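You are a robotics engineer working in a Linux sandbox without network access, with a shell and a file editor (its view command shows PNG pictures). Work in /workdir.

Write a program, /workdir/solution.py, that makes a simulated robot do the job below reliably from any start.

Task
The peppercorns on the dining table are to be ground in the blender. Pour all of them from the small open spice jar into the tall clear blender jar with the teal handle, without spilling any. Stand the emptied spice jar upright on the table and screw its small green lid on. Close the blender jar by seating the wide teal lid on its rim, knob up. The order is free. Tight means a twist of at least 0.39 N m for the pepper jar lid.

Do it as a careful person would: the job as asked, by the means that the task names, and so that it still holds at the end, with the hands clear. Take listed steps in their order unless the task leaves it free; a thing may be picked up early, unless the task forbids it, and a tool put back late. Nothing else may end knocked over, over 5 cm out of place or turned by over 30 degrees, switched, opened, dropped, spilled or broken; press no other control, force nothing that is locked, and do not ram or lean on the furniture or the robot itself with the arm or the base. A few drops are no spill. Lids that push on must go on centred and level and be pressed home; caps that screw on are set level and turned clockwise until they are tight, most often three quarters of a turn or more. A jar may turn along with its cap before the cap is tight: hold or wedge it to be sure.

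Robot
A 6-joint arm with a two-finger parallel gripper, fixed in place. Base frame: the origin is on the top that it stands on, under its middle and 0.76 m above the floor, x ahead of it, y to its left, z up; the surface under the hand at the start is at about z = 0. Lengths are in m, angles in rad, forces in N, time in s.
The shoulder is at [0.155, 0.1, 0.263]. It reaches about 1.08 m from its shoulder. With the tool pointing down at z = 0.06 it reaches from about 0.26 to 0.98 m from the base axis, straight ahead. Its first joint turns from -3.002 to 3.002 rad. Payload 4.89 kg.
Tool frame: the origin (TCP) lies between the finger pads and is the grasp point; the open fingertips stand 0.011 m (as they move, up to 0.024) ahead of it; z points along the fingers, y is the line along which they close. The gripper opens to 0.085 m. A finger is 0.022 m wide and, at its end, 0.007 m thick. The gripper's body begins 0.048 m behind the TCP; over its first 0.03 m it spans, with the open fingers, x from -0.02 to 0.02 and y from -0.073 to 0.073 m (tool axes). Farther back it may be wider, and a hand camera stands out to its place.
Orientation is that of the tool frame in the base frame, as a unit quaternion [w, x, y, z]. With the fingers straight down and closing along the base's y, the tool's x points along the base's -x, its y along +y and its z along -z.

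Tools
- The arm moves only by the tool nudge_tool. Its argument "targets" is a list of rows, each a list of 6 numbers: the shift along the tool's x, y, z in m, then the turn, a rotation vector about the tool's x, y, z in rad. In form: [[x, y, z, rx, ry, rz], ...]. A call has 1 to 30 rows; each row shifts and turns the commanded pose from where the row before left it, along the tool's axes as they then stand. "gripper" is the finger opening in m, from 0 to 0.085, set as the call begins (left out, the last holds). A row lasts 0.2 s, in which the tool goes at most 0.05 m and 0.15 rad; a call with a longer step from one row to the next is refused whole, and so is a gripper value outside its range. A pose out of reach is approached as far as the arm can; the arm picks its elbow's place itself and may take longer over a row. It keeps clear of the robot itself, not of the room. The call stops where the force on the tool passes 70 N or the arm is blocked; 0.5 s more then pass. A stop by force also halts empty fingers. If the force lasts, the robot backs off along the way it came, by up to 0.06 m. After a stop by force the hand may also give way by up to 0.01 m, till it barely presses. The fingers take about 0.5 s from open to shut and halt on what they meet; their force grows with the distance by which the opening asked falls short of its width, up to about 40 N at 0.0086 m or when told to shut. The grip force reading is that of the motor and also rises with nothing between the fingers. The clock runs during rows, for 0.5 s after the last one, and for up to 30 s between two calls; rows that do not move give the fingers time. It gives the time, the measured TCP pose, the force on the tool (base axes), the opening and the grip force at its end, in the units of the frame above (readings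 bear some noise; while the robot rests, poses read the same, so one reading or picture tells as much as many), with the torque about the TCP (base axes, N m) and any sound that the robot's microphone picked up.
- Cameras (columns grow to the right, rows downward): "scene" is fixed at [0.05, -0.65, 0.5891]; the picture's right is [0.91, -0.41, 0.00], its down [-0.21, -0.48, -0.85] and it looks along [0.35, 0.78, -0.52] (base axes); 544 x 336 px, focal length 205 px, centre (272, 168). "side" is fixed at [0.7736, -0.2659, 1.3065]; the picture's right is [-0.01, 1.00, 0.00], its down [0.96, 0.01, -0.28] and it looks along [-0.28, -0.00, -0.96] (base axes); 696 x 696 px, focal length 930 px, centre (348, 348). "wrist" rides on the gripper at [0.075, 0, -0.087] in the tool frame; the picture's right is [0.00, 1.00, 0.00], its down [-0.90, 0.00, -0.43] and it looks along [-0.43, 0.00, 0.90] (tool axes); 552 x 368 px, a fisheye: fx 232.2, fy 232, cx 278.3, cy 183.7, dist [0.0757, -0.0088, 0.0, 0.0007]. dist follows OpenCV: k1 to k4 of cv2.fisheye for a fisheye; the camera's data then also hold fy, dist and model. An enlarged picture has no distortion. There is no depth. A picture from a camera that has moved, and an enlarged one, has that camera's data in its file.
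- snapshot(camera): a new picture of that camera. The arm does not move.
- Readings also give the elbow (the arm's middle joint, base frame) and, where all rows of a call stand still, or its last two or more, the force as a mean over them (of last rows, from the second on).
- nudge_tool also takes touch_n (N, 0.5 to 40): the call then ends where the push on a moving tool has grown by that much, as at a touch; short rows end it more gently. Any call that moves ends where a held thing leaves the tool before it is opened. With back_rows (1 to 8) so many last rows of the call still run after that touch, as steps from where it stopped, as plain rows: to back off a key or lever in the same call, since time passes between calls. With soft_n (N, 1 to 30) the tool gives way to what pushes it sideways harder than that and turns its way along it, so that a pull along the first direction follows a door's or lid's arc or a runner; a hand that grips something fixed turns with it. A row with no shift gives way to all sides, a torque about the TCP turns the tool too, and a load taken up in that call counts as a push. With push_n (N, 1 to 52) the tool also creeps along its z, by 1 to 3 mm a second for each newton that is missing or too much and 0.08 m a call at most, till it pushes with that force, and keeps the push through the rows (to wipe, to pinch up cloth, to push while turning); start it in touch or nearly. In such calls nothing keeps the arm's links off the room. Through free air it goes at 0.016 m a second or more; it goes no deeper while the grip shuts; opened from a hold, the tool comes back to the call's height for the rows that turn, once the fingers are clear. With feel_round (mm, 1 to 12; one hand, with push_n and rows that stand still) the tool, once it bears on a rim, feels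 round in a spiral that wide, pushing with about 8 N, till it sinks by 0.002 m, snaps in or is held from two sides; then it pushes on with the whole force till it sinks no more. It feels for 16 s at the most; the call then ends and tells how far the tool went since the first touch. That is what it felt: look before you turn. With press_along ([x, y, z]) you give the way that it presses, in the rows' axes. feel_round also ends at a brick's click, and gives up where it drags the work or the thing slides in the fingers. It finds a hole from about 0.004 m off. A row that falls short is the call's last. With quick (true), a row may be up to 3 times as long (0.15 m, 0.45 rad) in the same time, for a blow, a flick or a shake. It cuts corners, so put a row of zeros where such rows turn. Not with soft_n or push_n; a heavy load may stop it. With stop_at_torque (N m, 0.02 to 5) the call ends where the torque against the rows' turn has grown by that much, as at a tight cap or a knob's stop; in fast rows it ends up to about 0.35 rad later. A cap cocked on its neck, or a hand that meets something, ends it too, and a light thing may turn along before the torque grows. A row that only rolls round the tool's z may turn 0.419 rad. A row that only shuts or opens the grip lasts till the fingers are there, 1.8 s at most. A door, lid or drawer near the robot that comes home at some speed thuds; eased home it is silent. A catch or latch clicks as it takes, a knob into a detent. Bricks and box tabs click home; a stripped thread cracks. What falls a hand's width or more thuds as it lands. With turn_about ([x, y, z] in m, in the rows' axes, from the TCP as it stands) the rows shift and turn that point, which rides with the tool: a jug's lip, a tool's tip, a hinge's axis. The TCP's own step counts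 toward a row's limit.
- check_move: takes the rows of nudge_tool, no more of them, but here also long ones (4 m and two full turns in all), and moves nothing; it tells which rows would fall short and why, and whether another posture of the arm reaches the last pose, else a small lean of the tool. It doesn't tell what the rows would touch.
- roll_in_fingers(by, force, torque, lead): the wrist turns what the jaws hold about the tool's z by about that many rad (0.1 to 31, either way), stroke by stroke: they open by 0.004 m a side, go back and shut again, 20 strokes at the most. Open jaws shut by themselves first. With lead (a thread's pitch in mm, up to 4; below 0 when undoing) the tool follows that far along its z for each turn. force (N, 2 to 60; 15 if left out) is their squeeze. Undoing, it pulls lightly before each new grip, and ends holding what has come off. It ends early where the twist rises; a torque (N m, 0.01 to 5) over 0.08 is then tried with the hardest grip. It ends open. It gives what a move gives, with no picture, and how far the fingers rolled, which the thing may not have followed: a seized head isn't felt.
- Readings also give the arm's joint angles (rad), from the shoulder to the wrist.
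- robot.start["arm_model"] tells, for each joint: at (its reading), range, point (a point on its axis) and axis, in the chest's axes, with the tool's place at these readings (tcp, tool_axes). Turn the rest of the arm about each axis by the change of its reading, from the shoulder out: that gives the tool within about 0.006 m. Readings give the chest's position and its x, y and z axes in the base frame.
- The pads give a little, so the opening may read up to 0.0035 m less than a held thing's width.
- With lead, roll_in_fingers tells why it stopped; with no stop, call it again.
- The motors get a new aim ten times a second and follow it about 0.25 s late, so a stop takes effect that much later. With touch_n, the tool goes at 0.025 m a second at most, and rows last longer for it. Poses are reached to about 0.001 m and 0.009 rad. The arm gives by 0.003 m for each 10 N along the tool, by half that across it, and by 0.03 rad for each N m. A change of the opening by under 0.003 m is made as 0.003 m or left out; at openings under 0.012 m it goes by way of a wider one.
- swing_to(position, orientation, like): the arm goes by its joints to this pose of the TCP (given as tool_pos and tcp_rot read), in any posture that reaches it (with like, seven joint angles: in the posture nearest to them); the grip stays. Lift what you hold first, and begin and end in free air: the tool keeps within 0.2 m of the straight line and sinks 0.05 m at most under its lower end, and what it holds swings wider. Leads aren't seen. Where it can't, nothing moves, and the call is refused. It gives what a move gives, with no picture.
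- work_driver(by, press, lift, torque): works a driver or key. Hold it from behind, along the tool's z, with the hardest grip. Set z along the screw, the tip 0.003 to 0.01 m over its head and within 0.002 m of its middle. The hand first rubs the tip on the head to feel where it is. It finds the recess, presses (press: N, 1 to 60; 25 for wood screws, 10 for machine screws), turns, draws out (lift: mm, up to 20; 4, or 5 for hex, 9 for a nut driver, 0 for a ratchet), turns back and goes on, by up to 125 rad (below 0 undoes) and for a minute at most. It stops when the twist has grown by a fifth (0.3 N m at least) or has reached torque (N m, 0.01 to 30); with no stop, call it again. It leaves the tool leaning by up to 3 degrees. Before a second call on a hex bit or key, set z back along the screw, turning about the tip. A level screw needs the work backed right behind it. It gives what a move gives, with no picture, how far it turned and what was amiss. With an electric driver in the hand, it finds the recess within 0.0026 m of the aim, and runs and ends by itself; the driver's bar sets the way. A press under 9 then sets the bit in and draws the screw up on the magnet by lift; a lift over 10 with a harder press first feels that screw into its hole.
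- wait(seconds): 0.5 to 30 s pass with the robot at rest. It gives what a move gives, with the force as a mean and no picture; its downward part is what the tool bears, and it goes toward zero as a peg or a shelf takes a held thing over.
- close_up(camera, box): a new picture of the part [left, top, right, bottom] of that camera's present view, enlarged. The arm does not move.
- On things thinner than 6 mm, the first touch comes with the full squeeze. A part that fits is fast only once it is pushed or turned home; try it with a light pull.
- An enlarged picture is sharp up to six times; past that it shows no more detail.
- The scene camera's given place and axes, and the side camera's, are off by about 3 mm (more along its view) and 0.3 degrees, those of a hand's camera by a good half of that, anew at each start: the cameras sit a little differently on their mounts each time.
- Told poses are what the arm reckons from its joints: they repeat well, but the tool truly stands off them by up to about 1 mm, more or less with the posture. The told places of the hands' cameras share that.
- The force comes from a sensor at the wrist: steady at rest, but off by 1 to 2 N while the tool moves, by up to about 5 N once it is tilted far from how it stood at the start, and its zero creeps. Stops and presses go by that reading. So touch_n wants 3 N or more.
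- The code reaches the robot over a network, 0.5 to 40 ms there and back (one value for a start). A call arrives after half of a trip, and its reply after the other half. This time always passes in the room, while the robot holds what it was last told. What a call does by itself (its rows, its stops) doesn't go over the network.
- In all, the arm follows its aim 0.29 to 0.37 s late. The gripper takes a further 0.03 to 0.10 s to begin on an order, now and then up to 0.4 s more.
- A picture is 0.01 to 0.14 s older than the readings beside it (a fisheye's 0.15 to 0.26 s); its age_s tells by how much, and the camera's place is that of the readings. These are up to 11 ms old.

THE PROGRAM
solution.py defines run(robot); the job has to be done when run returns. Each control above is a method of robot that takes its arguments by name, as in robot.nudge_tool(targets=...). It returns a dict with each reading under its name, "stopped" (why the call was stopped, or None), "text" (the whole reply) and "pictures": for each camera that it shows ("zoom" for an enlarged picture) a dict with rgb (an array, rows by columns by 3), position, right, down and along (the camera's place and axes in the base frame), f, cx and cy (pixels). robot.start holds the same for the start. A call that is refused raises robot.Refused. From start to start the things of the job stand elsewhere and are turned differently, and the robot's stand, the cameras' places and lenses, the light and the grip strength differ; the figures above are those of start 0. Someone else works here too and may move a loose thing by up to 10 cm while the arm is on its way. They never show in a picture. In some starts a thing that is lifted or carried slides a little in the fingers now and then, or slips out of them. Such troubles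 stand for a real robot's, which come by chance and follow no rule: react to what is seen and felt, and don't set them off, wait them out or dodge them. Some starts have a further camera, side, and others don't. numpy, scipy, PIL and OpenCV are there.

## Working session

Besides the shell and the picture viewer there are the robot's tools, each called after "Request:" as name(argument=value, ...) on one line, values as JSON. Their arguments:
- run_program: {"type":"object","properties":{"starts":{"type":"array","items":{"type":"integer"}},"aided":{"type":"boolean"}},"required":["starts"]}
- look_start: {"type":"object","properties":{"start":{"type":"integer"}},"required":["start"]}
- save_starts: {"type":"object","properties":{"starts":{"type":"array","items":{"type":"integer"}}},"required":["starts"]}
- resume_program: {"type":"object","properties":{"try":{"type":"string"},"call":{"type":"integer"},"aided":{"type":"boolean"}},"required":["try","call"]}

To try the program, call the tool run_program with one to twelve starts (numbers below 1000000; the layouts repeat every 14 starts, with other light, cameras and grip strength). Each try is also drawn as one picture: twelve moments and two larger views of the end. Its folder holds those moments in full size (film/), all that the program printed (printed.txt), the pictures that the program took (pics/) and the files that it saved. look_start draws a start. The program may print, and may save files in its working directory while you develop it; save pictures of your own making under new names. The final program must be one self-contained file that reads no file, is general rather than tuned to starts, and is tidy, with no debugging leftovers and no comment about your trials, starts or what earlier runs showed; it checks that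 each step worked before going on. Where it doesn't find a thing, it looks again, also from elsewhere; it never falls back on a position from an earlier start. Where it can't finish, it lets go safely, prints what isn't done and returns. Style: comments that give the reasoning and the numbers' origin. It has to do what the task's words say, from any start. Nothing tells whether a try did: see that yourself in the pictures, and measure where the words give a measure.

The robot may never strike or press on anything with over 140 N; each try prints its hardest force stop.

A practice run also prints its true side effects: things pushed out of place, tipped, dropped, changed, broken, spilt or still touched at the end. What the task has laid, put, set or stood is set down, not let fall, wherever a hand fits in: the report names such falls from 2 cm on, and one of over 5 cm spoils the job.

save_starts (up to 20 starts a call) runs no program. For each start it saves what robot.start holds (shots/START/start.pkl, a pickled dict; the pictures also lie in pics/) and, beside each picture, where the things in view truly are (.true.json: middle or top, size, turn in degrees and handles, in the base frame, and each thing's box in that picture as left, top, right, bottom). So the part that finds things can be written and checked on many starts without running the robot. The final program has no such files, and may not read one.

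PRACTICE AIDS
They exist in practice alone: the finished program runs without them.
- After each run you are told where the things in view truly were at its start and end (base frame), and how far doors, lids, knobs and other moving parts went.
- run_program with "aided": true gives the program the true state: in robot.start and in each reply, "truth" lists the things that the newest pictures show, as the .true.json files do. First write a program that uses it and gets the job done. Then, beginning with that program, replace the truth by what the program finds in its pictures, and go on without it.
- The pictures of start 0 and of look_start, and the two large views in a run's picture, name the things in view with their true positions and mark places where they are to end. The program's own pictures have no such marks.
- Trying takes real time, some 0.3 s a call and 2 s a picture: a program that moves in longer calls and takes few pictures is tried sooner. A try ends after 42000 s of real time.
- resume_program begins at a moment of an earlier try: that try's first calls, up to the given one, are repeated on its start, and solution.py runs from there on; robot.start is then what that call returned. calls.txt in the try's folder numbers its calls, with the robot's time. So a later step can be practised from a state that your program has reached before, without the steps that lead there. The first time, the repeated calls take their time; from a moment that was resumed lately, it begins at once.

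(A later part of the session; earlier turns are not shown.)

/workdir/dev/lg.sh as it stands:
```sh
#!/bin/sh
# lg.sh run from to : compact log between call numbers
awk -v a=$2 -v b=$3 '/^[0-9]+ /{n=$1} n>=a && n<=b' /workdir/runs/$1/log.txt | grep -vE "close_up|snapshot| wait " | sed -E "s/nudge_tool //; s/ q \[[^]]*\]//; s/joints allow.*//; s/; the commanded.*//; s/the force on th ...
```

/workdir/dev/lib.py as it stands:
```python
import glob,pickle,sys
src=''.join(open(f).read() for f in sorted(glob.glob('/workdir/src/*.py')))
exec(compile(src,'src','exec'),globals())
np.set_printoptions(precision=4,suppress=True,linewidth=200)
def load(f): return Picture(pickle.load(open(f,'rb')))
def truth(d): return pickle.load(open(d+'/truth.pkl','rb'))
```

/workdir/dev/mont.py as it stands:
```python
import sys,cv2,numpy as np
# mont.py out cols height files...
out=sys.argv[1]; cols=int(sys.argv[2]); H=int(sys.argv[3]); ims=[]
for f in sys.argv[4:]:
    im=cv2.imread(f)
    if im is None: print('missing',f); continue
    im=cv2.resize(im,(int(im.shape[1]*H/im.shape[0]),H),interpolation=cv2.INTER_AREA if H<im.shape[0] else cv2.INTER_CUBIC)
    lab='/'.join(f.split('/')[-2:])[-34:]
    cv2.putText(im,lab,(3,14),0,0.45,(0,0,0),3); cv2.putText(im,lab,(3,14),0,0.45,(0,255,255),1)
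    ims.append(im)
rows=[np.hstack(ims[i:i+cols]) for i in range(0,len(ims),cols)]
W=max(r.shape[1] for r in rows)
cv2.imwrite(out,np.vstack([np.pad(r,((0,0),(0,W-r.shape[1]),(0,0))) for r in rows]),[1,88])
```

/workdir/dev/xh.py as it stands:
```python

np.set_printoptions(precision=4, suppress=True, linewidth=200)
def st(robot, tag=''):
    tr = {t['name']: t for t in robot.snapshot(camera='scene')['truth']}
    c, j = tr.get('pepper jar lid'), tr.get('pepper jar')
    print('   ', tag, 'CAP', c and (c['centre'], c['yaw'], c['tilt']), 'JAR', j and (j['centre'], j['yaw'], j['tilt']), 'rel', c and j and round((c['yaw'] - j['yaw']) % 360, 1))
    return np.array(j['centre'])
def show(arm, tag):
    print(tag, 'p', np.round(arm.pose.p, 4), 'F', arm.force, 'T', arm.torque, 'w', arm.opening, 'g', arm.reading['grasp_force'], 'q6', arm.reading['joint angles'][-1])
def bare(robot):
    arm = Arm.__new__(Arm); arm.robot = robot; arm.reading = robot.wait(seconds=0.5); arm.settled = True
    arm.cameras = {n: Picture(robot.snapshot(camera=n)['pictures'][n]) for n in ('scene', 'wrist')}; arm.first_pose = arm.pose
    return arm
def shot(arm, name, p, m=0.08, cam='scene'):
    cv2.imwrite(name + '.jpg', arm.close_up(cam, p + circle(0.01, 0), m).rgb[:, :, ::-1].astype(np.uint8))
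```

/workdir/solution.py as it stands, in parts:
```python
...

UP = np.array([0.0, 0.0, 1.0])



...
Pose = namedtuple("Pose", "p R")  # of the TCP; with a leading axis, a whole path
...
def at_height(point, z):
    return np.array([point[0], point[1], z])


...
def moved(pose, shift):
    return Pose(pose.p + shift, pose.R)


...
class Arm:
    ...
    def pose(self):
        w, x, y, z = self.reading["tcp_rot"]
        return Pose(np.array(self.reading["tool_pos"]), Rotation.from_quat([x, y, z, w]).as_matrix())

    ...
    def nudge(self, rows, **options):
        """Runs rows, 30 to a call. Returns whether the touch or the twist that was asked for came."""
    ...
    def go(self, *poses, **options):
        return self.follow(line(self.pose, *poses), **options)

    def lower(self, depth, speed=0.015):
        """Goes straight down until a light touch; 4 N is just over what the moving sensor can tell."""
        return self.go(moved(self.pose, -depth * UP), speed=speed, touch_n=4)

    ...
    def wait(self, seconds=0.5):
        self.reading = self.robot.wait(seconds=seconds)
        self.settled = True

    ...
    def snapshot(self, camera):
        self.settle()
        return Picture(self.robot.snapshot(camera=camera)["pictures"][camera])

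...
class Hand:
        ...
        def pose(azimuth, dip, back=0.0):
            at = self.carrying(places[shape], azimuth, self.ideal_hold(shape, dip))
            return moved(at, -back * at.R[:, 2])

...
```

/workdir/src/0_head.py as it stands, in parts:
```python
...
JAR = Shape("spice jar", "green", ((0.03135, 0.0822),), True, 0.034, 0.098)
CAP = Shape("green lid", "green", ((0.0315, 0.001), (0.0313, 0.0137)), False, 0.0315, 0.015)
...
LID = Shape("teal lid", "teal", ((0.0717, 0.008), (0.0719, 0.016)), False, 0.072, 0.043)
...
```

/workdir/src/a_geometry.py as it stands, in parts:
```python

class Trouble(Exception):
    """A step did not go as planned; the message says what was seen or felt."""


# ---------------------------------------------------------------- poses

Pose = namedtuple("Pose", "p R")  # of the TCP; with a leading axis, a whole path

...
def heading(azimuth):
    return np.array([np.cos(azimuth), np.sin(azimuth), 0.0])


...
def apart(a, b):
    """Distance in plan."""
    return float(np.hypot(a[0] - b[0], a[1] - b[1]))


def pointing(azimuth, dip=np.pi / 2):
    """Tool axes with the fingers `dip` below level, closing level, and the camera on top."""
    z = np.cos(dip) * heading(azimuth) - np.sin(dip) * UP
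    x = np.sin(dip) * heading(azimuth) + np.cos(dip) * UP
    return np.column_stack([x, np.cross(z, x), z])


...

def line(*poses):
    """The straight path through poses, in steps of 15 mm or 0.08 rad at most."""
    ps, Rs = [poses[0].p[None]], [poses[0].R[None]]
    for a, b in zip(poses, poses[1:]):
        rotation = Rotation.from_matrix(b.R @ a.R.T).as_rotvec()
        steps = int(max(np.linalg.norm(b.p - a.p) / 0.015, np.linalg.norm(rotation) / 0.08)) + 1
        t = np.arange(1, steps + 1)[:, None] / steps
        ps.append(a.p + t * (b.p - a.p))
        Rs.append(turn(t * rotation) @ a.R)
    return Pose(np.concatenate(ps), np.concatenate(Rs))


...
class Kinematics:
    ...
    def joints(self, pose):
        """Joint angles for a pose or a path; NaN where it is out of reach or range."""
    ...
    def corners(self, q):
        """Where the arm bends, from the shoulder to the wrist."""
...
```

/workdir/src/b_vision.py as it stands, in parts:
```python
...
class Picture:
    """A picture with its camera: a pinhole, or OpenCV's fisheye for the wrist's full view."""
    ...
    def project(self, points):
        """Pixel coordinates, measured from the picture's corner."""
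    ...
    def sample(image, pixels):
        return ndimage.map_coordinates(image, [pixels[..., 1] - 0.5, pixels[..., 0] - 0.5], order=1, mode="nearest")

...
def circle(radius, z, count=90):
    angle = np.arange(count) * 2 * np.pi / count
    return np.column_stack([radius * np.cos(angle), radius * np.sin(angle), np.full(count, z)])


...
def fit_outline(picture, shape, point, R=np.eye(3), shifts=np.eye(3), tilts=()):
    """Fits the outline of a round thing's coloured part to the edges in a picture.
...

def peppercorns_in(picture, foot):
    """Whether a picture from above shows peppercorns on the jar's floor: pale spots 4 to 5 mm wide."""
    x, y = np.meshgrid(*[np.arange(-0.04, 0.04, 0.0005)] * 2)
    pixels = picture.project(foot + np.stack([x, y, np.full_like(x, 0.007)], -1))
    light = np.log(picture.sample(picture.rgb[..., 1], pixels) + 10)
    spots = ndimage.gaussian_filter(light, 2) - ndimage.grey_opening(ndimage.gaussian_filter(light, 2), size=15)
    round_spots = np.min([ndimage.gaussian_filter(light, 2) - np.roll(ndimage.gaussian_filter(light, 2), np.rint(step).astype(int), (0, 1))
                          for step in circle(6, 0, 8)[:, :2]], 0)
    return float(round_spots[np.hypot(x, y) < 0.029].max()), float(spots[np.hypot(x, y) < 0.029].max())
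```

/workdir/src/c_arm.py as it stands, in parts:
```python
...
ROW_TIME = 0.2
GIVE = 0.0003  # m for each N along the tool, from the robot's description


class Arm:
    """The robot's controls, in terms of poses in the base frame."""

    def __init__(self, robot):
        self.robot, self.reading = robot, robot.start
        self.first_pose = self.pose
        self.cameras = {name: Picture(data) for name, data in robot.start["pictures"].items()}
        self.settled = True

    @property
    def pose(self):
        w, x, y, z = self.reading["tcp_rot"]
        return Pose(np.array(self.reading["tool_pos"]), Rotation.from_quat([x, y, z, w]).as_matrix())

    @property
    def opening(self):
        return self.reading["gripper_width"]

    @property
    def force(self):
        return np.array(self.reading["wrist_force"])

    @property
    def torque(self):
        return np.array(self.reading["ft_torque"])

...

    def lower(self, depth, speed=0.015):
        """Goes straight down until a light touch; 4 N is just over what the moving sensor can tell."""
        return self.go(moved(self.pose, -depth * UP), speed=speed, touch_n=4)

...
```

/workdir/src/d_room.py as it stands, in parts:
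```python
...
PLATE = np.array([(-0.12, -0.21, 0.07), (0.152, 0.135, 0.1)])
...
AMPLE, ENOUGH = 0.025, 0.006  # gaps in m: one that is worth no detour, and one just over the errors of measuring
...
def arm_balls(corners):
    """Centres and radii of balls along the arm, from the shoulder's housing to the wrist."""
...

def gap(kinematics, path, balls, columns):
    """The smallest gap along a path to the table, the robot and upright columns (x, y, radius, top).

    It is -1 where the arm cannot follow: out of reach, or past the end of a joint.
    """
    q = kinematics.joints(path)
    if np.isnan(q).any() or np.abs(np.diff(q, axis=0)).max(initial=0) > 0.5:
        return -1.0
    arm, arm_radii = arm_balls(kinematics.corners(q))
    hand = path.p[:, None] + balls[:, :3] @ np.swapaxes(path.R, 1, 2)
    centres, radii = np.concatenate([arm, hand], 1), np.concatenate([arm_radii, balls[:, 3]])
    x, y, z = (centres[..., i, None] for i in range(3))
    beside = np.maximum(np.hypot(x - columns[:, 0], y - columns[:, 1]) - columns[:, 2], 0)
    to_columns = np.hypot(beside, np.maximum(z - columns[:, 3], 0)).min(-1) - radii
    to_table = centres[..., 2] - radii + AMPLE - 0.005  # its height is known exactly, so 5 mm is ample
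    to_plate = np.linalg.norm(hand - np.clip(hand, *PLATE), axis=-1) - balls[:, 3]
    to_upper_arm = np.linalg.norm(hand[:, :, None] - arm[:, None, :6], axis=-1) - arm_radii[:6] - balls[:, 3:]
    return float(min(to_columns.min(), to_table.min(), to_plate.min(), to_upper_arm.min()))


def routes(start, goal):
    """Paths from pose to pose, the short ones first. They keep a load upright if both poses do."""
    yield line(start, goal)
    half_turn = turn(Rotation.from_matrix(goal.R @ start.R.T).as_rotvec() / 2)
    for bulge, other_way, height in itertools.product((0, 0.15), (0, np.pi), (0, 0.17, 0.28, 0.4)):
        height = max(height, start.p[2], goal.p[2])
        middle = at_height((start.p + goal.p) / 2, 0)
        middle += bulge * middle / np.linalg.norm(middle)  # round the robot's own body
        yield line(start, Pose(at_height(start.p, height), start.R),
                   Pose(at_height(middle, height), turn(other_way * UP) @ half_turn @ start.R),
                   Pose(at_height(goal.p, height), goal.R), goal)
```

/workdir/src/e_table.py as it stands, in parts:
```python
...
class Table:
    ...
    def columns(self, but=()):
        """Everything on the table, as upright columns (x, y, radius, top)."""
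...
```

```bash
cd /workdir && dev/lg.sh 009_start17 76 112 | cut -c1-170 | tail -32
cat > dev/x2.py <<'EOF'
def tru(robot):
    tr = {t['name']: t for t in robot.snapshot(camera='scene')['truth']}
    return tr['blender lid'], tr['blender jar rim']
def run(robot):
    arm = bare(robot)
    R0 = arm.pose.R
    lid, rim = tru(robot); print(lid, rim)
    inhand = np.array(lid['centre']) - arm.pose.p
    for off, feel in (((0, 0), 0), ((0.002, 0), 0), ((0, 0.003), 0), ((-0.004, 0), 0), ((0, -0.005), 0), ((0.005, 0.005), 0), ((-0.005, 0.0), 6), ((0.005, -0.005), 10)):
        lid, rim = tru(robot); inhand = np.array(lid['centre']) - arm.pose.p
        over = np.array(rim['top']) + [*off, 0.022 + 0.008] - inhand
        arm.go(Pose(at_height(arm.pose.p, over[2] + 0.01), R0), Pose(over + 0.01 * UP, R0), Pose(over, R0), speed=0.1); arm.wait()
        F0, T0 = arm.force, arm.torque
        arm.lower(0.025)
        lid, rim = tru(robot)
        print('off', off, 'true', np.round((np.array(lid['centre']) - rim['top']) * 1000), 'tilt', lid['tilt'], 'rim', rim['top'], rim['tilt'], 'dF', arm.force - F0, 'dT', arm.torque - T0)
        if feel:
            arm.nudge(np.zeros((3, 6)), push_n=10, feel_round=feel); print('   ', arm.reading['text'][:300].replace('\n', ' '))
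        else:
            arm.nudge([[0, 0, 0.0015, 0, 0, 0], [0] * 6, [0] * 6, [0] * 6])
        lid, rim = tru(robot)
        print('     pressed true', np.round((np.array(lid['centre']) - rim['top']) * 1000), 'tilt', lid['tilt'], 'rim', rim['top'], rim['tilt'], 'dF', arm.force - F0, 'dT', arm.torque - T0)
        arm.go(moved(arm.pose, 0.02 * UP), speed=0.05)
EOF
cat src/*.py dev/xh.py dev/x2.py > solution.py
```

```text
 FIT teal lid guess [ 0.2021 -0.3104 0. ] -> [ 0.2019 -0.3103 -0.002 ] tilt 0.0 share 0.84
83 t=123.5 {'gripper': 0.0, 'n': 3} p [0.2022, -0.3107, 0.0475] F [1.6, 2.8, 8.5] T [-0.01, 0.38, -0.07] w 0.0355 
84 t=125.4 {'n': 6} p [0.2021, -0.3098, 0.16] F [-0.2, -0.2, -1.0] T [0.04, 0.0, -0.01] w 0.0355 
 FIT teal lid guess [ 0.202 -0.3097 0.112 ] -> [ 0.2007 -0.3098 0.1093] tilt 0.2 share 0.87
87 t=128.5 {'n': 6} p [0.2252, -0.1998, 0.2748] F [0.1, -0.7, -1.2] T [0.14, 0.02, 0.0] w 0.0355 
NOTE chose put on the teal lid ((2.0943), -1) gap 0.035 feasible 32 of 48
 FIT blender jar guess [ 0.3975 -0.1007 0. ] -> [ 0.4069 -0.1029 -0.0112] tilt 0.0 share 0.46
 FIT blender jar guess [ 0.3975 -0.1007 0. ] -> [ 0.3999 -0.0978 -0.006 ] tilt 0.0 share 0.61
 FIT teal lid guess [ 0.2239 -0.2006 0.2252] -> [ 0.224 -0.2003 0.2253] tilt 0.1 share 0.77
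 FIT blender jar guess [ 0.3999 -0.0978 0. ] -> [ 0.4186 -0.1025 -0.0259] tilt 0.0 share 0.41
93 t=130.9 {'n': 1} p [0.228, -0.1977, 0.2752] F [-0.3, 0.0, -0.6] T [0.02, -0.02, -0.03] w 0.0355 
NOTE chose put on the teal lid ((2.0943), -1) gap 0.035 feasible 32 of 48
 FIT blender jar guess [ 0.3999 -0.0978 0. ] -> [ 0.4102 -0.1032 -0.015 ] tilt 0.0 share 0.42
 FIT blender jar guess [ 0.3999 -0.0978 0. ] -> [ 0.3998 -0.0978 -0.0059] tilt 0.0 share 0.62
 FIT teal lid guess [ 0.2268 -0.198 0.2249] -> [ 0.2269 -0.1984 0.225 ] tilt 0.2 share 0.78
 FIT blender jar guess [ 0.3998 -0.0978 0. ] -> [ 0.4205 -0.102 -0.028 ] tilt 0.0 share 0.30
99 t=133.2 {'n': 1} p [0.228, -0.1978, 0.275] F [-0.1, -0.3, -1.0] T [0.07, 0.0, -0.03] w 0.0355 
NOTE chose put on the teal lid ((2.0943), -1) gap 0.035 feasible 32 of 48
 FIT blender jar guess [ 0.3998 -0.0978 0. ] -> [ 0.4232 -0.1007 -0.0315] tilt 0.0 share 0.35
 FIT blender jar guess [ 0.3998 -0.0978 0. ] -> [ 0.3998 -0.0979 -0.0058] tilt 0.0 share 0.61
 FIT teal lid guess [ 0.2269 -0.1984 0.2248] -> [ 0.227 -0.1981 0.2246] tilt 0.2 share 0.76
 FIT blender jar guess [ 0.3998 -0.0979 0. ] -> [ 0.4228 -0.102 -0.0312] tilt 0.0 share 0.29
105 t=135.6 {'n': 1} p [0.2279, -0.1969, 0.2759] F [-0.1, -0.2, -1.1] T [0.07, 0.01, -0.01] w 0.0355 
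NOTE chose put on the teal lid ((2.0943), -1) gap 0.035 feasible 32 of 48
 FIT blender jar guess [ 0.3998 -0.0979 0. ] -> [ 0.421 -0.096 -0.027] tilt 0.0 share 0.24
 FIT blender jar guess [ 0.3998 -0.0979 0. ] -> [ 0.3998 -0.0979 -0.0057] tilt 0.0 share 0.62
 FIT teal lid guess [ 0.2268 -0.1969 0.2254] -> [ 0.2268 -0.1972 0.2252] tilt 0.4 share 0.76
 FIT blender jar guess [ 0.3998 -0.0979 0. ] -> [ 0.4218 -0.1017 -0.0301] tilt 0.0 share 0.32
NOTE TROUBLE the teal lid does not go into the rim
111 t=138.1 {'n': 2} p [0.228, -0.1967, 0.3058] F [-0.1, -0.7, -1.6] T [0.12, 0.02, -0.01] w 0.0355 
112 t=141.0 {'n': 10} p [0.2191, -0.2901, 0.1004] F [0.0, -0.3, -0.5] T [0.06, 0.02, 0.01] w 0.0355 
NOTE chose set down the teal lid (array([ 0.218, -0.29 , 0. ]), (2.0943)) gap 0.020 feasible 68 of 96
```

```bash
cd /workdir && sed -i 's/arm.go(Pose(at_height(arm.pose.p, over\[2\] + 0.01), R0), Pose(over + 0.01/arm.go(Pose(at_height(arm.pose.p, max(arm.pose.p[2], over[2] + 0.01)), R0), Pose(over + 0.01/' dev/x2.py && cat src/*.py dev/xh.py dev/x2.py > solution.py
```

```text
(no output)
```

Request:
resume_program(try="009_start17", call=87, aided=true)

```text
start 17: the program crashed; ended at 136 s after 9 calls; force stops 0; side effects: blender lid is still touched; picture: runs/012_start17/film.png
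truly, at the start (base frame, m): pepper jar middle [0.419, -0.433, 0.049], turned 176.0 degrees; blender jar middle [0.399, -0.076, 0.095], turned 91.0 degrees; dining table top [0.339, -0.297, 0.0], turned 135.0 degrees; blender lid middle [0.203, -0.309, 0.022], turned 36.0 degrees; blender jar rim top [0.4, -0.101, 0.19], turned 91.0 degrees
truly, at the end (base frame, m): pepper jar middle [0.423, -0.435, 0.049], turned 136.0 degrees; blender jar middle [0.399, -0.076, 0.095], turned 91.0 degrees; dining table top [0.339, -0.297, 0.0], turned 135.0 degrees; blender lid middle [0.401, -0.102, 0.204], turned 66.0 degrees; blender jar rim top [0.4, -0.101, 0.19], turned 91.0 degrees; slice of bread middle [0.589, -0.301, 0.022]; slice of bread middle [0.589, -0.302, 0.01]; melamine plate middle [0.588, -0.303, 0.012], turned 135.0 degrees; pepper jar lid middle [0.423, -0.435, 0.094], turned 48.0 degrees
{'name': 'blender lid', 'centre': [0.224, -0.199, 0.249], 'size': [0.144, 0.144, 0.043], 'yaw': 66.0, 'tilt': 0, 'foot_top_z': [0.228, 0.271]} {'name': 'blender jar rim', 'top': [0.4, -0.101, 0.19], 'size': [0.14, 0.14], 'yaw': 91.0}
Traceback (most recent call last):
  File "solution.py", line 1076, in run
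    print('off', off, 'true', np.round((np.array(lid['centre']) - rim['top']) * 1000), 'tilt', lid['tilt'], 'rim', rim['top'], rim['tilt'], 'dF', arm.force - F0, 'dT', arm.torque - T0)
                                                                                                                               ~~~^^^^^^^^
KeyError: 'tilt'
```

```bash
cd /workdir && sed -i "s/, rim\['tilt'\]//" dev/x2.py && cat src/*.py dev/xh.py dev/x2.py > solution.py
```

```text
(no output)
```

Request:
resume_program(try="009_start17", call=87, aided=true)

```text
start 17: the program ran to its end; ended at 220 s after 68 calls; force stops 0; side effects: blender lid is still touched; picture: runs/013_start17/film.png
truly, at the start (base frame, m): pepper jar middle [0.419, -0.433, 0.049], turned 176.0 degrees; blender jar middle [0.399, -0.076, 0.095], turned 91.0 degrees; dining table top [0.339, -0.297, 0.0], turned 135.0 degrees; blender lid middle [0.203, -0.309, 0.022], turned 36.0 degrees; blender jar rim top [0.4, -0.101, 0.19], turned 91.0 degrees
truly, at the end (base frame, m): pepper jar middle [0.423, -0.435, 0.049], turned 136.0 degrees; blender jar middle [0.398, -0.08, 0.095], turned 92.0 degrees; dining table top [0.339, -0.297, 0.0], turned 135.0 degrees; blender lid middle [0.403, -0.111, 0.221], turned 67.0 degrees; blender jar rim top [0.399, -0.106, 0.19], turned 92.0 degrees; slice of bread middle [0.589, -0.301, 0.022]; slice of bread middle [0.589, -0.302, 0.01]; pepper jar lid middle [0.423, -0.435, 0.094], turned 48.0 degrees; melamine plate middle [0.588, -0.303, 0.012], turned 135.0 degrees
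[0.144, 0.144, 0.043], 'yaw': 66.0, 'tilt': 0, 'foot_top_z': [0.228, 0.271]} {'name': 'blender jar rim', 'top': [0.4, -0.101, 0.19], 'size': [0.14, 0.14], 'yaw': 91.0}
off (0, 0) true [ 1. -1. 14.] tilt 0 rim [0.4, -0.101, 0.19] dF [-0.2  0.1  1.6] dT [-0.09  0.    0.02]
     pressed true [ 1. -1. 14.] tilt 0 rim [0.4, -0.101, 0.19] dF [-0.6  0.1  3.5] dT [ 0.02 -0.15  0.03]
off (0.002, 0) true [ 2.  0. 14.] tilt 0 rim [0.4, -0.101, 0.19] dF [-0.4  0.6  2.6] dT [-0.06  0.06 -0.01]
     pressed true [ 2.  0. 14.] tilt 0 rim [0.4, -0.101, 0.19] dF [ 0.  -0.2  2.6] dT [-0.01  0.02  0.  ]
off (0, 0.003) true [ 0.  3. 14.] tilt 0 rim [0.4, -0.101, 0.19] dF [0.6 0.1 1.3] dT [-0.02 -0.01 -0.02]
     pressed true [ 0.  3. 14.] tilt 0 rim [0.4, -0.101, 0.19] dF [-1.1  0.   4.9] dT [ 0.14 -0.06  0.03]
off (-0.004, 0) true [-3.  0. 14.] tilt 0 rim [0.4, -0.101, 0.19] dF [-0.4 -0.6  1. ] dT [ 0.08 -0.04  0.  ]
     pressed true [-3.  0. 14.] tilt 0 rim [0.4, -0.101, 0.19] dF [ 0.  -0.4  2.5] dT [-0.02 -0.04  0.04]
off (0, -0.005) true [ 0. -5. 14.] tilt 0 rim [0.4, -0.101, 0.19] dF [-0.3  1.   0.7] dT [-0.2   0.04  0.  ]
     pressed true [ 0. -5. 14.] tilt 0 rim [0.4, -0.101, 0.19] dF [-0.6  0.7  2.8] dT [-0.08 -0.24  0.  ]
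off (0.005, 0.005) true [ 5.  5. 21.] tilt 0 rim [0.4, -0.101, 0.19] dF [-0.6  0.9  0.4] dT [-0.22  0.01 -0.04]
     pressed true [ 5.  5. 21.] tilt 0 rim [0.4, -0.101, 0.19] dF [-1.   0.5  1.3] dT [-0.14 -0.08 -0.03]
off (-0.005, 0.0) true [-4.  0. 14.] tilt 0 rim [0.4, -0.101, 0.19] dF [ 0.3 -0.2  1.1] dT [ 0.03  0.02 -0.01]
    clock: 195.6 tool_pos: [0.3942, -0.1071, 0.229] tcp_rot: [0.001, 0.496, 0.869, 0.004] wrist_force: [2.8, 2.4, 8.7] mean force: [0.53, -0.16, 6.85] ft_torque: [0.08, 0.04, -0.03] gripper_width: 0.0355 grasp_force: 32.7 joint angles: [-0.707, -0.269, 0.0, 2.379, 2.112, 1.562, 0.33] elbow: [-0.0209, 0.
     pressed true [-5. -4. 14.] tilt 0 rim [0.398, -0.102, 0.19] dF [2.9 2.6 9.5] dT [ 0.01  0.04 -0.05]
off (0.005, -0.005) true [ 6. -2. 14.] tilt 0 rim [0.398, -0.105, 0.19] dF [-1.   0.5  0.5] dT [-0.04  0.03  0.  ]
    clock: 218.6 tool_pos: [0.4043, -0.1123, 0.2289] tcp_rot: [0.001, 0.491, 0.871, 0.002] wrist_force: [-0.6, 2.4, 8.0] mean force: [-1.34, 0.64, 7.1] ft_torque: [0.13, -0.08, 0.01] gripper_width: 0.0355 grasp_force: 33.1 joint angles: [-0.696, -0.232, 0.0, 2.356, 2.126, 1.567, 0.33] elbow: [-0.011, 0.
     pressed true [ 4. -5. 14.] tilt 0 rim [0.399, -0.106, 0.19] dF [-0.3  2.6  8.4] dT [ 0.06 -0.06  0.  ]
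```

```bash
cd /workdir && ls runs/005_start2 runs/006_start2 | grep -iE "lid|cap" | head -30; cat > tmp/v.py <<'EOF'
import sys; sys.path.insert(0,'/workdir/dev')
from lib import *
ims=[]
for n in (43,66,69,89,92):
    try: pic=pickle.load(open(f'/workdir/runs/009_start14/f{n:03d}.pkl','rb'))[0]
    except Exception as e: print(e); continue
    cv2.imwrite(f'/workdir/tmp/c{n}.jpg',np.asarray(pic['rgb'])[:,:,::-1])
EOF
python tmp/v.py; python dev/mont.py tmp/a.jpg 4 330 tmp/c66.jpg tmp/c69.jpg tmp/c89.jpg tmp/c92.jpg $(ls runs/006_start2/*lidz2*.png runs/005_start2/*lidz*.png runs/006_start2/*lidover*.png 2>/dev/null | head -4)
```

```text
capheld.pkl
capheld.png
capup.pkl
capup.png
liddone.pkl
liddone.png
liddonez.pkl
liddonez.png
lidover.pkl
lidover.png
lidtouch.pkl
lidtouch.png
lidup.pkl
lidup.png
lidz.pkl
lidz.png
lidz2.pkl
lidz2.png
lidz3.pkl
lidz3.png
capunder.pkl
capunder.png
liddone.pkl
liddone.png
liddonez.pkl
liddonez.png
lidover.pkl
lidover.png
lidtouch.pkl
lidtouch.png
```

View /workdir/tmp/a.jpg

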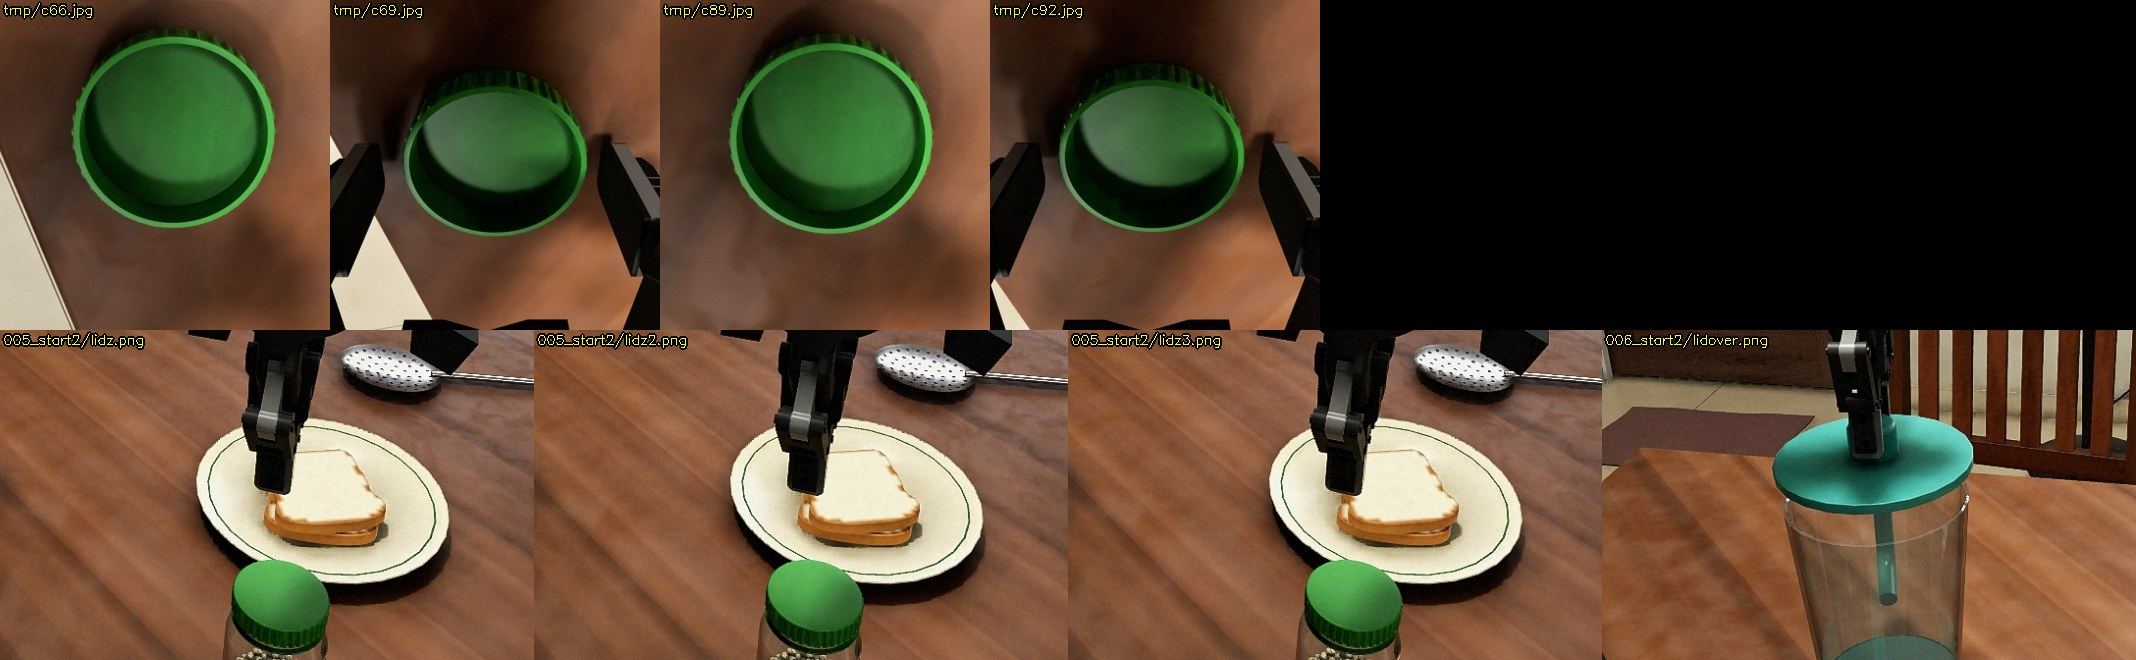

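```bash
cd /workdir && cat > tmp/v.py <<'EOF'
import sys; sys.path.insert(0,'/workdir/dev')
from lib import *
# profile overlay on the seated lid
d=pickle.load(open('/workdir/runs/006_start2/liddonez.pkl','rb')); P=Picture(d if 'rgb' in d else d[0])
import json
tr=[t for t in json.load(open(glob.glob('/workdir/shots/2/**/*scene.true.json',recursive=True)[0])) if 'rim' in t['name']] if 0 else None
best=None
j=json.load(open(glob.glob('/workdir/shots/2/**/*scene*.true.json',recursive=True)[0])); j=j if isinstance(j,list) else j['things']
rim=np.array([t for t in j if 'rim' in t['name']][0]['top'])
f=fit_outline(P,LID,rim-[0,0,0.008]); print(rim,f.point,f.share)
im=cv2.resize(P.rgb.astype(np.uint8)[:,:,::-1],None,fx=2,fy=2,interpolation=cv2.INTER_CUBIC)
for r,z,c in ((0.0175,0.016,(0,0,255)),(0.0175,0.022,(0,255,255)),(0.0175,0.043,(255,0,255)),(0.0719,0.016,(0,0,255))):
    for u,v in P.project(f.point+circle(r,z,40)): cv2.circle(im,(int(2*u),int(2*v)),1,c,-1)
u,v=(2*P.project(f.point)).astype(int); cv2.imwrite('/workdir/tmp/a.jpg',im[max(v-200,0):v+130,max(u-250,0):u+250])
# hollow test
def hollow(P,foot):
    away=(foot-P.position); az=np.arctan2(away[1],away[0])+np.linspace(-1.2,1.2,25)
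    g=[np.log(P.sample(P.rgb[...,1],P.project(foot+r*np.array([heading(a) for a in az])+0.015*UP))+10) for r in np.arange(0.021,0.0321,0.001)]
    return np.round(np.median(g,1)-np.median(g[0]),2)
for d in sorted(glob.glob('/workdir/runs/00[89]*')):
    for fn in sorted(glob.glob(d+'/f*.pkl'))[:34]:
        pic,sh,pt,a,k=pickle.load(open(fn,'rb')); P=Picture(pic)
        if sh[0]=='green lid' and pt[2]==0 and P.position[2]<0.25:
            f=fit_outline(P,CAP,pt); print(fn[-20:],'%.2f'%P.position[2],'%.2f z%.1f'%(f.share,f.point[2]*1000),hollow(P,f.point))
EOF
python tmp/v.py
```

```text
[0.347 0.006 0.19 ] [0.3575 0.0135 0.1766] 0.9891304347826086
/008_start2/f043.pkl 0.19 1.00 z-2.4 [ 0.    0.   -0.    0.01  0.03  0.04  0.07  0.1   0.12 -0.01 -0.88 -0.86]
/008_start2/f046.pkl 0.11 1.00 z-2.0 [ 0.    0.02  0.02  0.02  0.02  0.02  0.01 -0.   -0.01 -0.37 -0.78 -0.77]
009_start14/f043.pkl 0.19 1.00 z-0.9 [ 0.    0.01  0.01  0.02  0.03  0.06  0.07  0.07  0.1   0.1  -0.94 -0.97]
009_start14/f046.pkl 0.11 1.00 z-0.7 [ 0.   -0.    0.    0.02  0.04  0.05  0.05  0.05  0.08 -0.02 -0.62 -0.58]
009_start14/f066.pkl 0.19 1.00 z-0.7 [ 0.   -0.19 -0.57 -0.42 -0.32 -0.25 -0.23 -0.18  1.06  1.05  0.13  0.12]
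009_start14/f069.pkl 0.11 1.00 z-0.5 [ 0.   -0.03  0.04  0.18  0.22  0.34  0.38  1.24  2.01  1.59  1.23  1.24]
009_start14/f089.pkl 0.19 1.00 z-0.6 [ 0.   -0.15 -0.49 -0.34 -0.21 -0.16 -0.11 -0.04  1.11  1.14  0.22  0.18]
009_start14/f092.pkl 0.11 1.00 z-0.0 [0.   0.02 0.1  0.17 0.31 0.36 0.51 1.31 2.13 1.66 1.31 1.32]
009_start15/f043.pkl 0.19 1.00 z3.5 [ 0.    0.    0.02  0.03  0.03  0.03  0.03  0.03  0.03  0.   -0.84 -0.86]
009_start15/f046.pkl 0.11 1.00 z3.5 [ 0.    0.01  0.01  0.05  0.09  0.14  0.2   0.24  0.27  0.16 -0.23 -0.22]
009_start17/f043.pkl 0.19 1.00 z-1.0 [ 0.    0.01  0.    0.02  0.03  0.04  0.05  0.06  0.06  0.02 -1.14 -1.14]
009_start17/f046.pkl 0.11 1.00 z-0.6 [ 0.   -0.   -0.    0.02  0.03  0.03  0.03  0.04  0.04 -0.33 -1.06 -1.05]
009_start18/f043.pkl 0.19 1.00 z1.1 [ 0.    0.01  0.03  0.05  0.08  0.08  0.11  0.15  0.17  0.19 -0.38 -0.44]
009_start18/f046.pkl 0.11 1.00 z1.6 [0.   0.01 0.02 0.02 0.03 0.06 0.08 0.09 0.12 0.33 0.01 0.02]
009_start24/f043.pkl 0.19 1.00 z0.1 [ 0.    0.01  0.02  0.03  0.03  0.03  0.04  0.06  0.08  0.07 -0.97 -0.97]
009_start24/f046.pkl 0.11 1.00 z0.1 [ 0.    0.01  0.01  0.02  0.04  0.03  0.04  0.05  0.05 -0.1  -0.68 -0.66]
```

View /workdir/tmp/a.jpg

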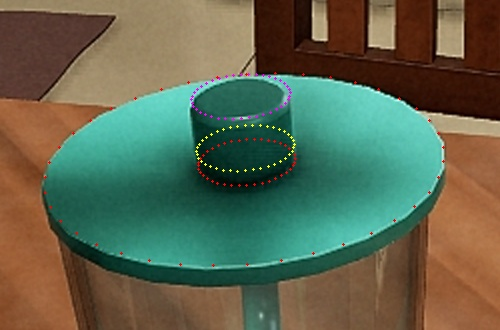

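```bash
cd /workdir && cat > tmp/v.py <<'EOF'
import sys; sys.path.insert(0,'/workdir/dev')
from lib import *
ims=[]
def view(P,foot):
    x, y = np.meshgrid(*[np.arange(-0.04, 0.04, 0.0004)] * 2)
    px=P.project(foot + np.stack([x, y, np.full_like(x, 0.007)], -1))
    return np.stack([P.sample(P.rgb[...,c],px) for c in (2,1,0)],-1).astype(np.uint8)
for d in sorted(glob.glob('/workdir/runs/007*'))[:8]:
    P=load(d+'/jar_0.pkl'); foot=np.array(truth(d)['pepper jar']['centre'])*[1,1,0]; foot=fit_outline(P,JAR,foot).point*[1,1,0]
    print(d[-8:],np.round(peppercorns_in(P,foot),2)); ims.append(view(P,foot))
for f in sorted(glob.glob('/workdir/runs/*/pep*.pkl'))[:8]:
    pic,foot=pickle.load(open(f,'rb')); P=Picture(pic); print(f[-24:],np.round(peppercorns_in(P,foot),2)); ims.append(view(P,foot))
while len(ims)%8: ims.append(ims[0]*0)
cv2.imwrite('/workdir/tmp/a.jpg',np.vstack([np.hstack(ims[i:i+8]) for i in range(0,len(ims),8)]))
EOF
python tmp/v.py
```

```text
7_start1 [0.5  0.91]
_start10 [0.44 0.93]
_start11 [0.44 0.86]
_start12 [0.49 1.02]
_start13 [0.4  0.78]
7_start3 [0.47 1.05]
7_start4 [0.41 1.02]
7_start5 [0.43 0.8 ]
ns/008_start2/pep039.pkl [0.05 0.35]
s/009_start14/pep039.pkl [0.03 0.38]
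s/009_start15/pep039.pkl [0.05 0.24]
s/009_start17/pep039.pkl [0.04 0.32]
s/009_start18/pep039.pkl [0.03 0.36]
s/009_start24/pep039.pkl [0.03 0.22]
s/009_start26/pep079.pkl [0.05 0.3 ]
```

View /workdir/tmp/a.jpg

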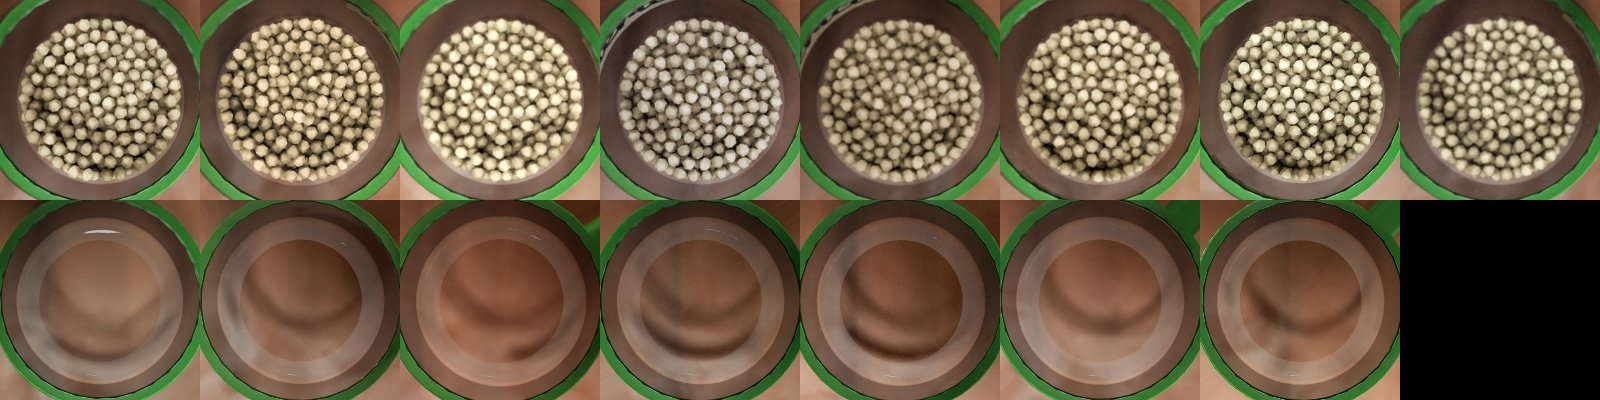

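```bash
cd /workdir && cp -r src tmp/src_v1 && cat > src/0_head.py <<'EOF'
"""Pours the peppercorns into the blender, screws the spice jar shut and puts the blender's lid on.

Things are found by colour and measured by fitting their round outlines in enlarged pictures. Moves
are chosen among candidates by the room that a model of the arm has. Each step looks again before
it touches anything and checks its result; after a mishap the table is surveyed anew.
"""
import contextlib
import itertools
from collections import namedtuple

import cv2
import numpy as np
from scipy import ndimage
from scipy.spatial.transform import Rotation, Slerp


# ---------------------------------------------------------------- the things

# Sizes in m, as measured in enlarged pictures. `outline` lists the circles (radius, height) that
# bound the coloured part: the ring on the glass jar's neck, the blender's foot, a lid's disc.
Shape = namedtuple("Shape", "name colour outline hollow radius height")
JAR = Shape("spice jar", "green", ((0.03135, 0.0822),), True, 0.034, 0.098)
CAP = Shape("green lid", "green", ((0.0315, 0.001), (0.0313, 0.0137)), False, 0.0315, 0.015)
CLOSED_JAR = Shape("closed spice jar", "green", ((0.03135, 0.0822), (0.0313, 0.101)), False, 0.034, 0.102)
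BLENDER = Shape("blender jar", "teal", ((0.0553, 0.0), (0.0555, 0.027)), False, 0.065, 0.19)
LID = Shape("teal lid", "teal", ((0.0717, 0.008), (0.0719, 0.016)), False, 0.072, 0.043)

# The middle line of the blender's handle: (distance from the jar's axis, height).
HANDLE_BOW = np.array([(0.075, 0.17), (0.095, 0.168), (0.108, 0.155), (0.11, 0.13),
                       (0.108, 0.105), (0.105, 0.08), (0.092, 0.064), (0.072, 0.06)])
NECK_RADIUS = 0.027  # inside the spice jar's mouth

# A lid sinks by `depth` past its vessel's rim if it is centred to within `play`.
Seat = namedtuple("Seat", "vessel depth play")
SEATS = {CAP: Seat(JAR, 0.009, 0.0008), LID: Seat(BLENDER, 0.008, 0.005)}

# The pads close on the thing's axis, `ahead` of the TCP, with their lowest corner `floor` above its foot.
# The jar is held on its straight wall; a lid as deeply as the table, or the disc under its knob, allows.
Grasp = namedtuple("Grasp", "floor ahead opening width")
GRASPS = {
    JAR: Grasp(0.04, 0.003, 0.085, 0.068),
    CAP: Grasp(0.0015, 0.012, 0.079, 0.062),
    LID: Grasp(0.019, 0.012, 0.06, 0.035),
}


class Trouble(Exception):
    """A step did not go as planned; the message says what was seen or felt."""


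class NoRoom(Trouble):
    """No candidate move keeps clear of everything."""
EOF
python - <<'EOF'
import re
p='/workdir/src/a_geometry.py'; s=open(p).read()
s=s.replace('''

class Trouble(Exception):
    """A step did not go as planned; the message says what was seen or felt."""

''','\n',1)
s=s.replace('''Pose = namedtuple("Pose", "p R")''','''UP = np.array([0.0, 0.0, 1.0])
DOWN = np.pi / 2  # as a dip: the fingers point straight down
Pose = namedtuple("Pose", "p R")''').replace("def pointing(azimuth, dip=np.pi / 2):","def pointing(azimuth, dip=DOWN):")
s=s.replace('''def line(*poses):''','''def drawn_back(pose, distance):
    return moved(pose, -distance * pose.R[:, 2])


def line(*poses):''')
open(p,'w').write(s)
p='/workdir/src/b_vision.py'; s=open(p).read()
s=s[:s.index('def peppercorns_in')]+'''def brightness(picture, points):
    """On a log scale, where a difference is a contrast whatever the light."""
    return np.log(picture.sample(picture.rgb[..., 1], picture.project(points)) + 10)


def shows_peppercorns(picture, foot):
    """Whether the jar's floor, seen from above, has a spot that is paler than all round it at 3 mm."""
    x, y = np.meshgrid(*[np.arange(-0.04, 0.04, 0.0005)] * 2)
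    floor = ndimage.gaussian_filter(brightness(picture, foot + np.stack([x, y, np.full_like(x, 0.007)], -1)), 2)
    around = np.max([np.roll(floor, np.rint(step).astype(int), (0, 1)) for step in circle(6, 0, 8)[:, :2]], 0)
    return (floor - around)[np.hypot(x, y) < 0.03].max() > 0.2  # a corn gives 0.4, shadows and glints 0.05


def shows_underside(picture, foot):
    """Whether the green lid lies open side up: its far edge is then a bright rim over a dark inner wall."""
    ring = circle(1, 0)
    far = ring[ring @ (foot - picture.position) > 0.4 * apart(foot, picture.position)]
    rim, wall = (np.median(brightness(picture, foot + CAP.height * UP + r * far)) for r in (0.0293, 0.0263))
    return rim - wall > 0.5  # the underside gives over 1, the flat top under 0.2
'''
open(p,'w').write(s)

p='/workdir/src/c_arm.py'; s=open(p).read()
s=s.replace('''GIVE = 0.0003  # m for each N along the tool, from the robot's description
''','')
s=s.replace('''
    @property
    def force(self):
        return np.array(self.reading["wrist_force"])

    @property
    def torque(self):
        return np.array(self.reading["ft_torque"])
''','')
s=s.replace('''        return self.go(moved(self.pose, -depth * UP), speed=speed, touch_n=4)''','''        return self.go(moved(self.pose, -depth * UP), speed=0.01, touch_n=4)

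    def lift(self, height):
        self.go(moved(self.pose, height * UP), speed=0.08)''').replace("def lower(self, depth, speed=0.015):","def lower(self, depth):")
open(p,'w').write(s)

p='/workdir/src/d_room.py'; s=open(p).read()
a=s.index('def gap('); b=s.index('def routes')
s=s[:a]+'''def smallest_gaps(kinematics, path, balls, columns):
    """The arm's and the hand's least gap along a path to the table, the robot and columns (x, y, radius, top).

    Both are -1 where the arm cannot follow: out of reach, or past the end of a joint.
    """
    q = kinematics.joints(path)
    if np.isnan(q).any() or np.abs(np.diff(q, axis=0)).max(initial=0) > 0.5:
        return np.full(2, -1.0)

    def to_surroundings(centres, radii):
        x, y, z = (centres[..., i, None] for i in range(3))
        beside = np.maximum(np.hypot(x - columns[:, 0], y - columns[:, 1]) - columns[:, 2], 0)
        to_columns = np.hypot(beside, np.maximum(z - columns[:, 3], 0)).min(-1)
        to_table = centres[..., 2] + AMPLE  # its height is known exactly, so any gap is ample
        return (np.minimum(to_columns, to_table) - radii).min()

    arm, radii = arm_balls(kinematics.corners(q))
    hand = path.p[:, None] + balls[:, :3] @ np.swapaxes(path.R, 1, 2)
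    to_plate = np.linalg.norm(hand - np.clip(hand, *PLATE), axis=-1) - balls[:, 3]
    to_upper_arm = np.linalg.norm(hand[:, :, None] - arm[:, None, :6], axis=-1) - radii[:6] - balls[:, 3:]
    return np.array([to_surroundings(arm, radii), min(to_surroundings(hand, balls[:, 3]), to_plate.min(), to_upper_arm.min())])


'''+s[b:]
open(p,'w').write(s)
EOF
head -12 src/a_geometry.py
```

```text
# ---------------------------------------------------------------- poses

UP = np.array([0.0, 0.0, 1.0])
DOWN = np.pi / 2  # as a dip: the fingers point straight down
Pose = namedtuple("Pose", "p R")  # of the TCP; with a leading axis, a whole path


def turn(vector):
    return Rotation.from_rotvec(vector).as_matrix()
```

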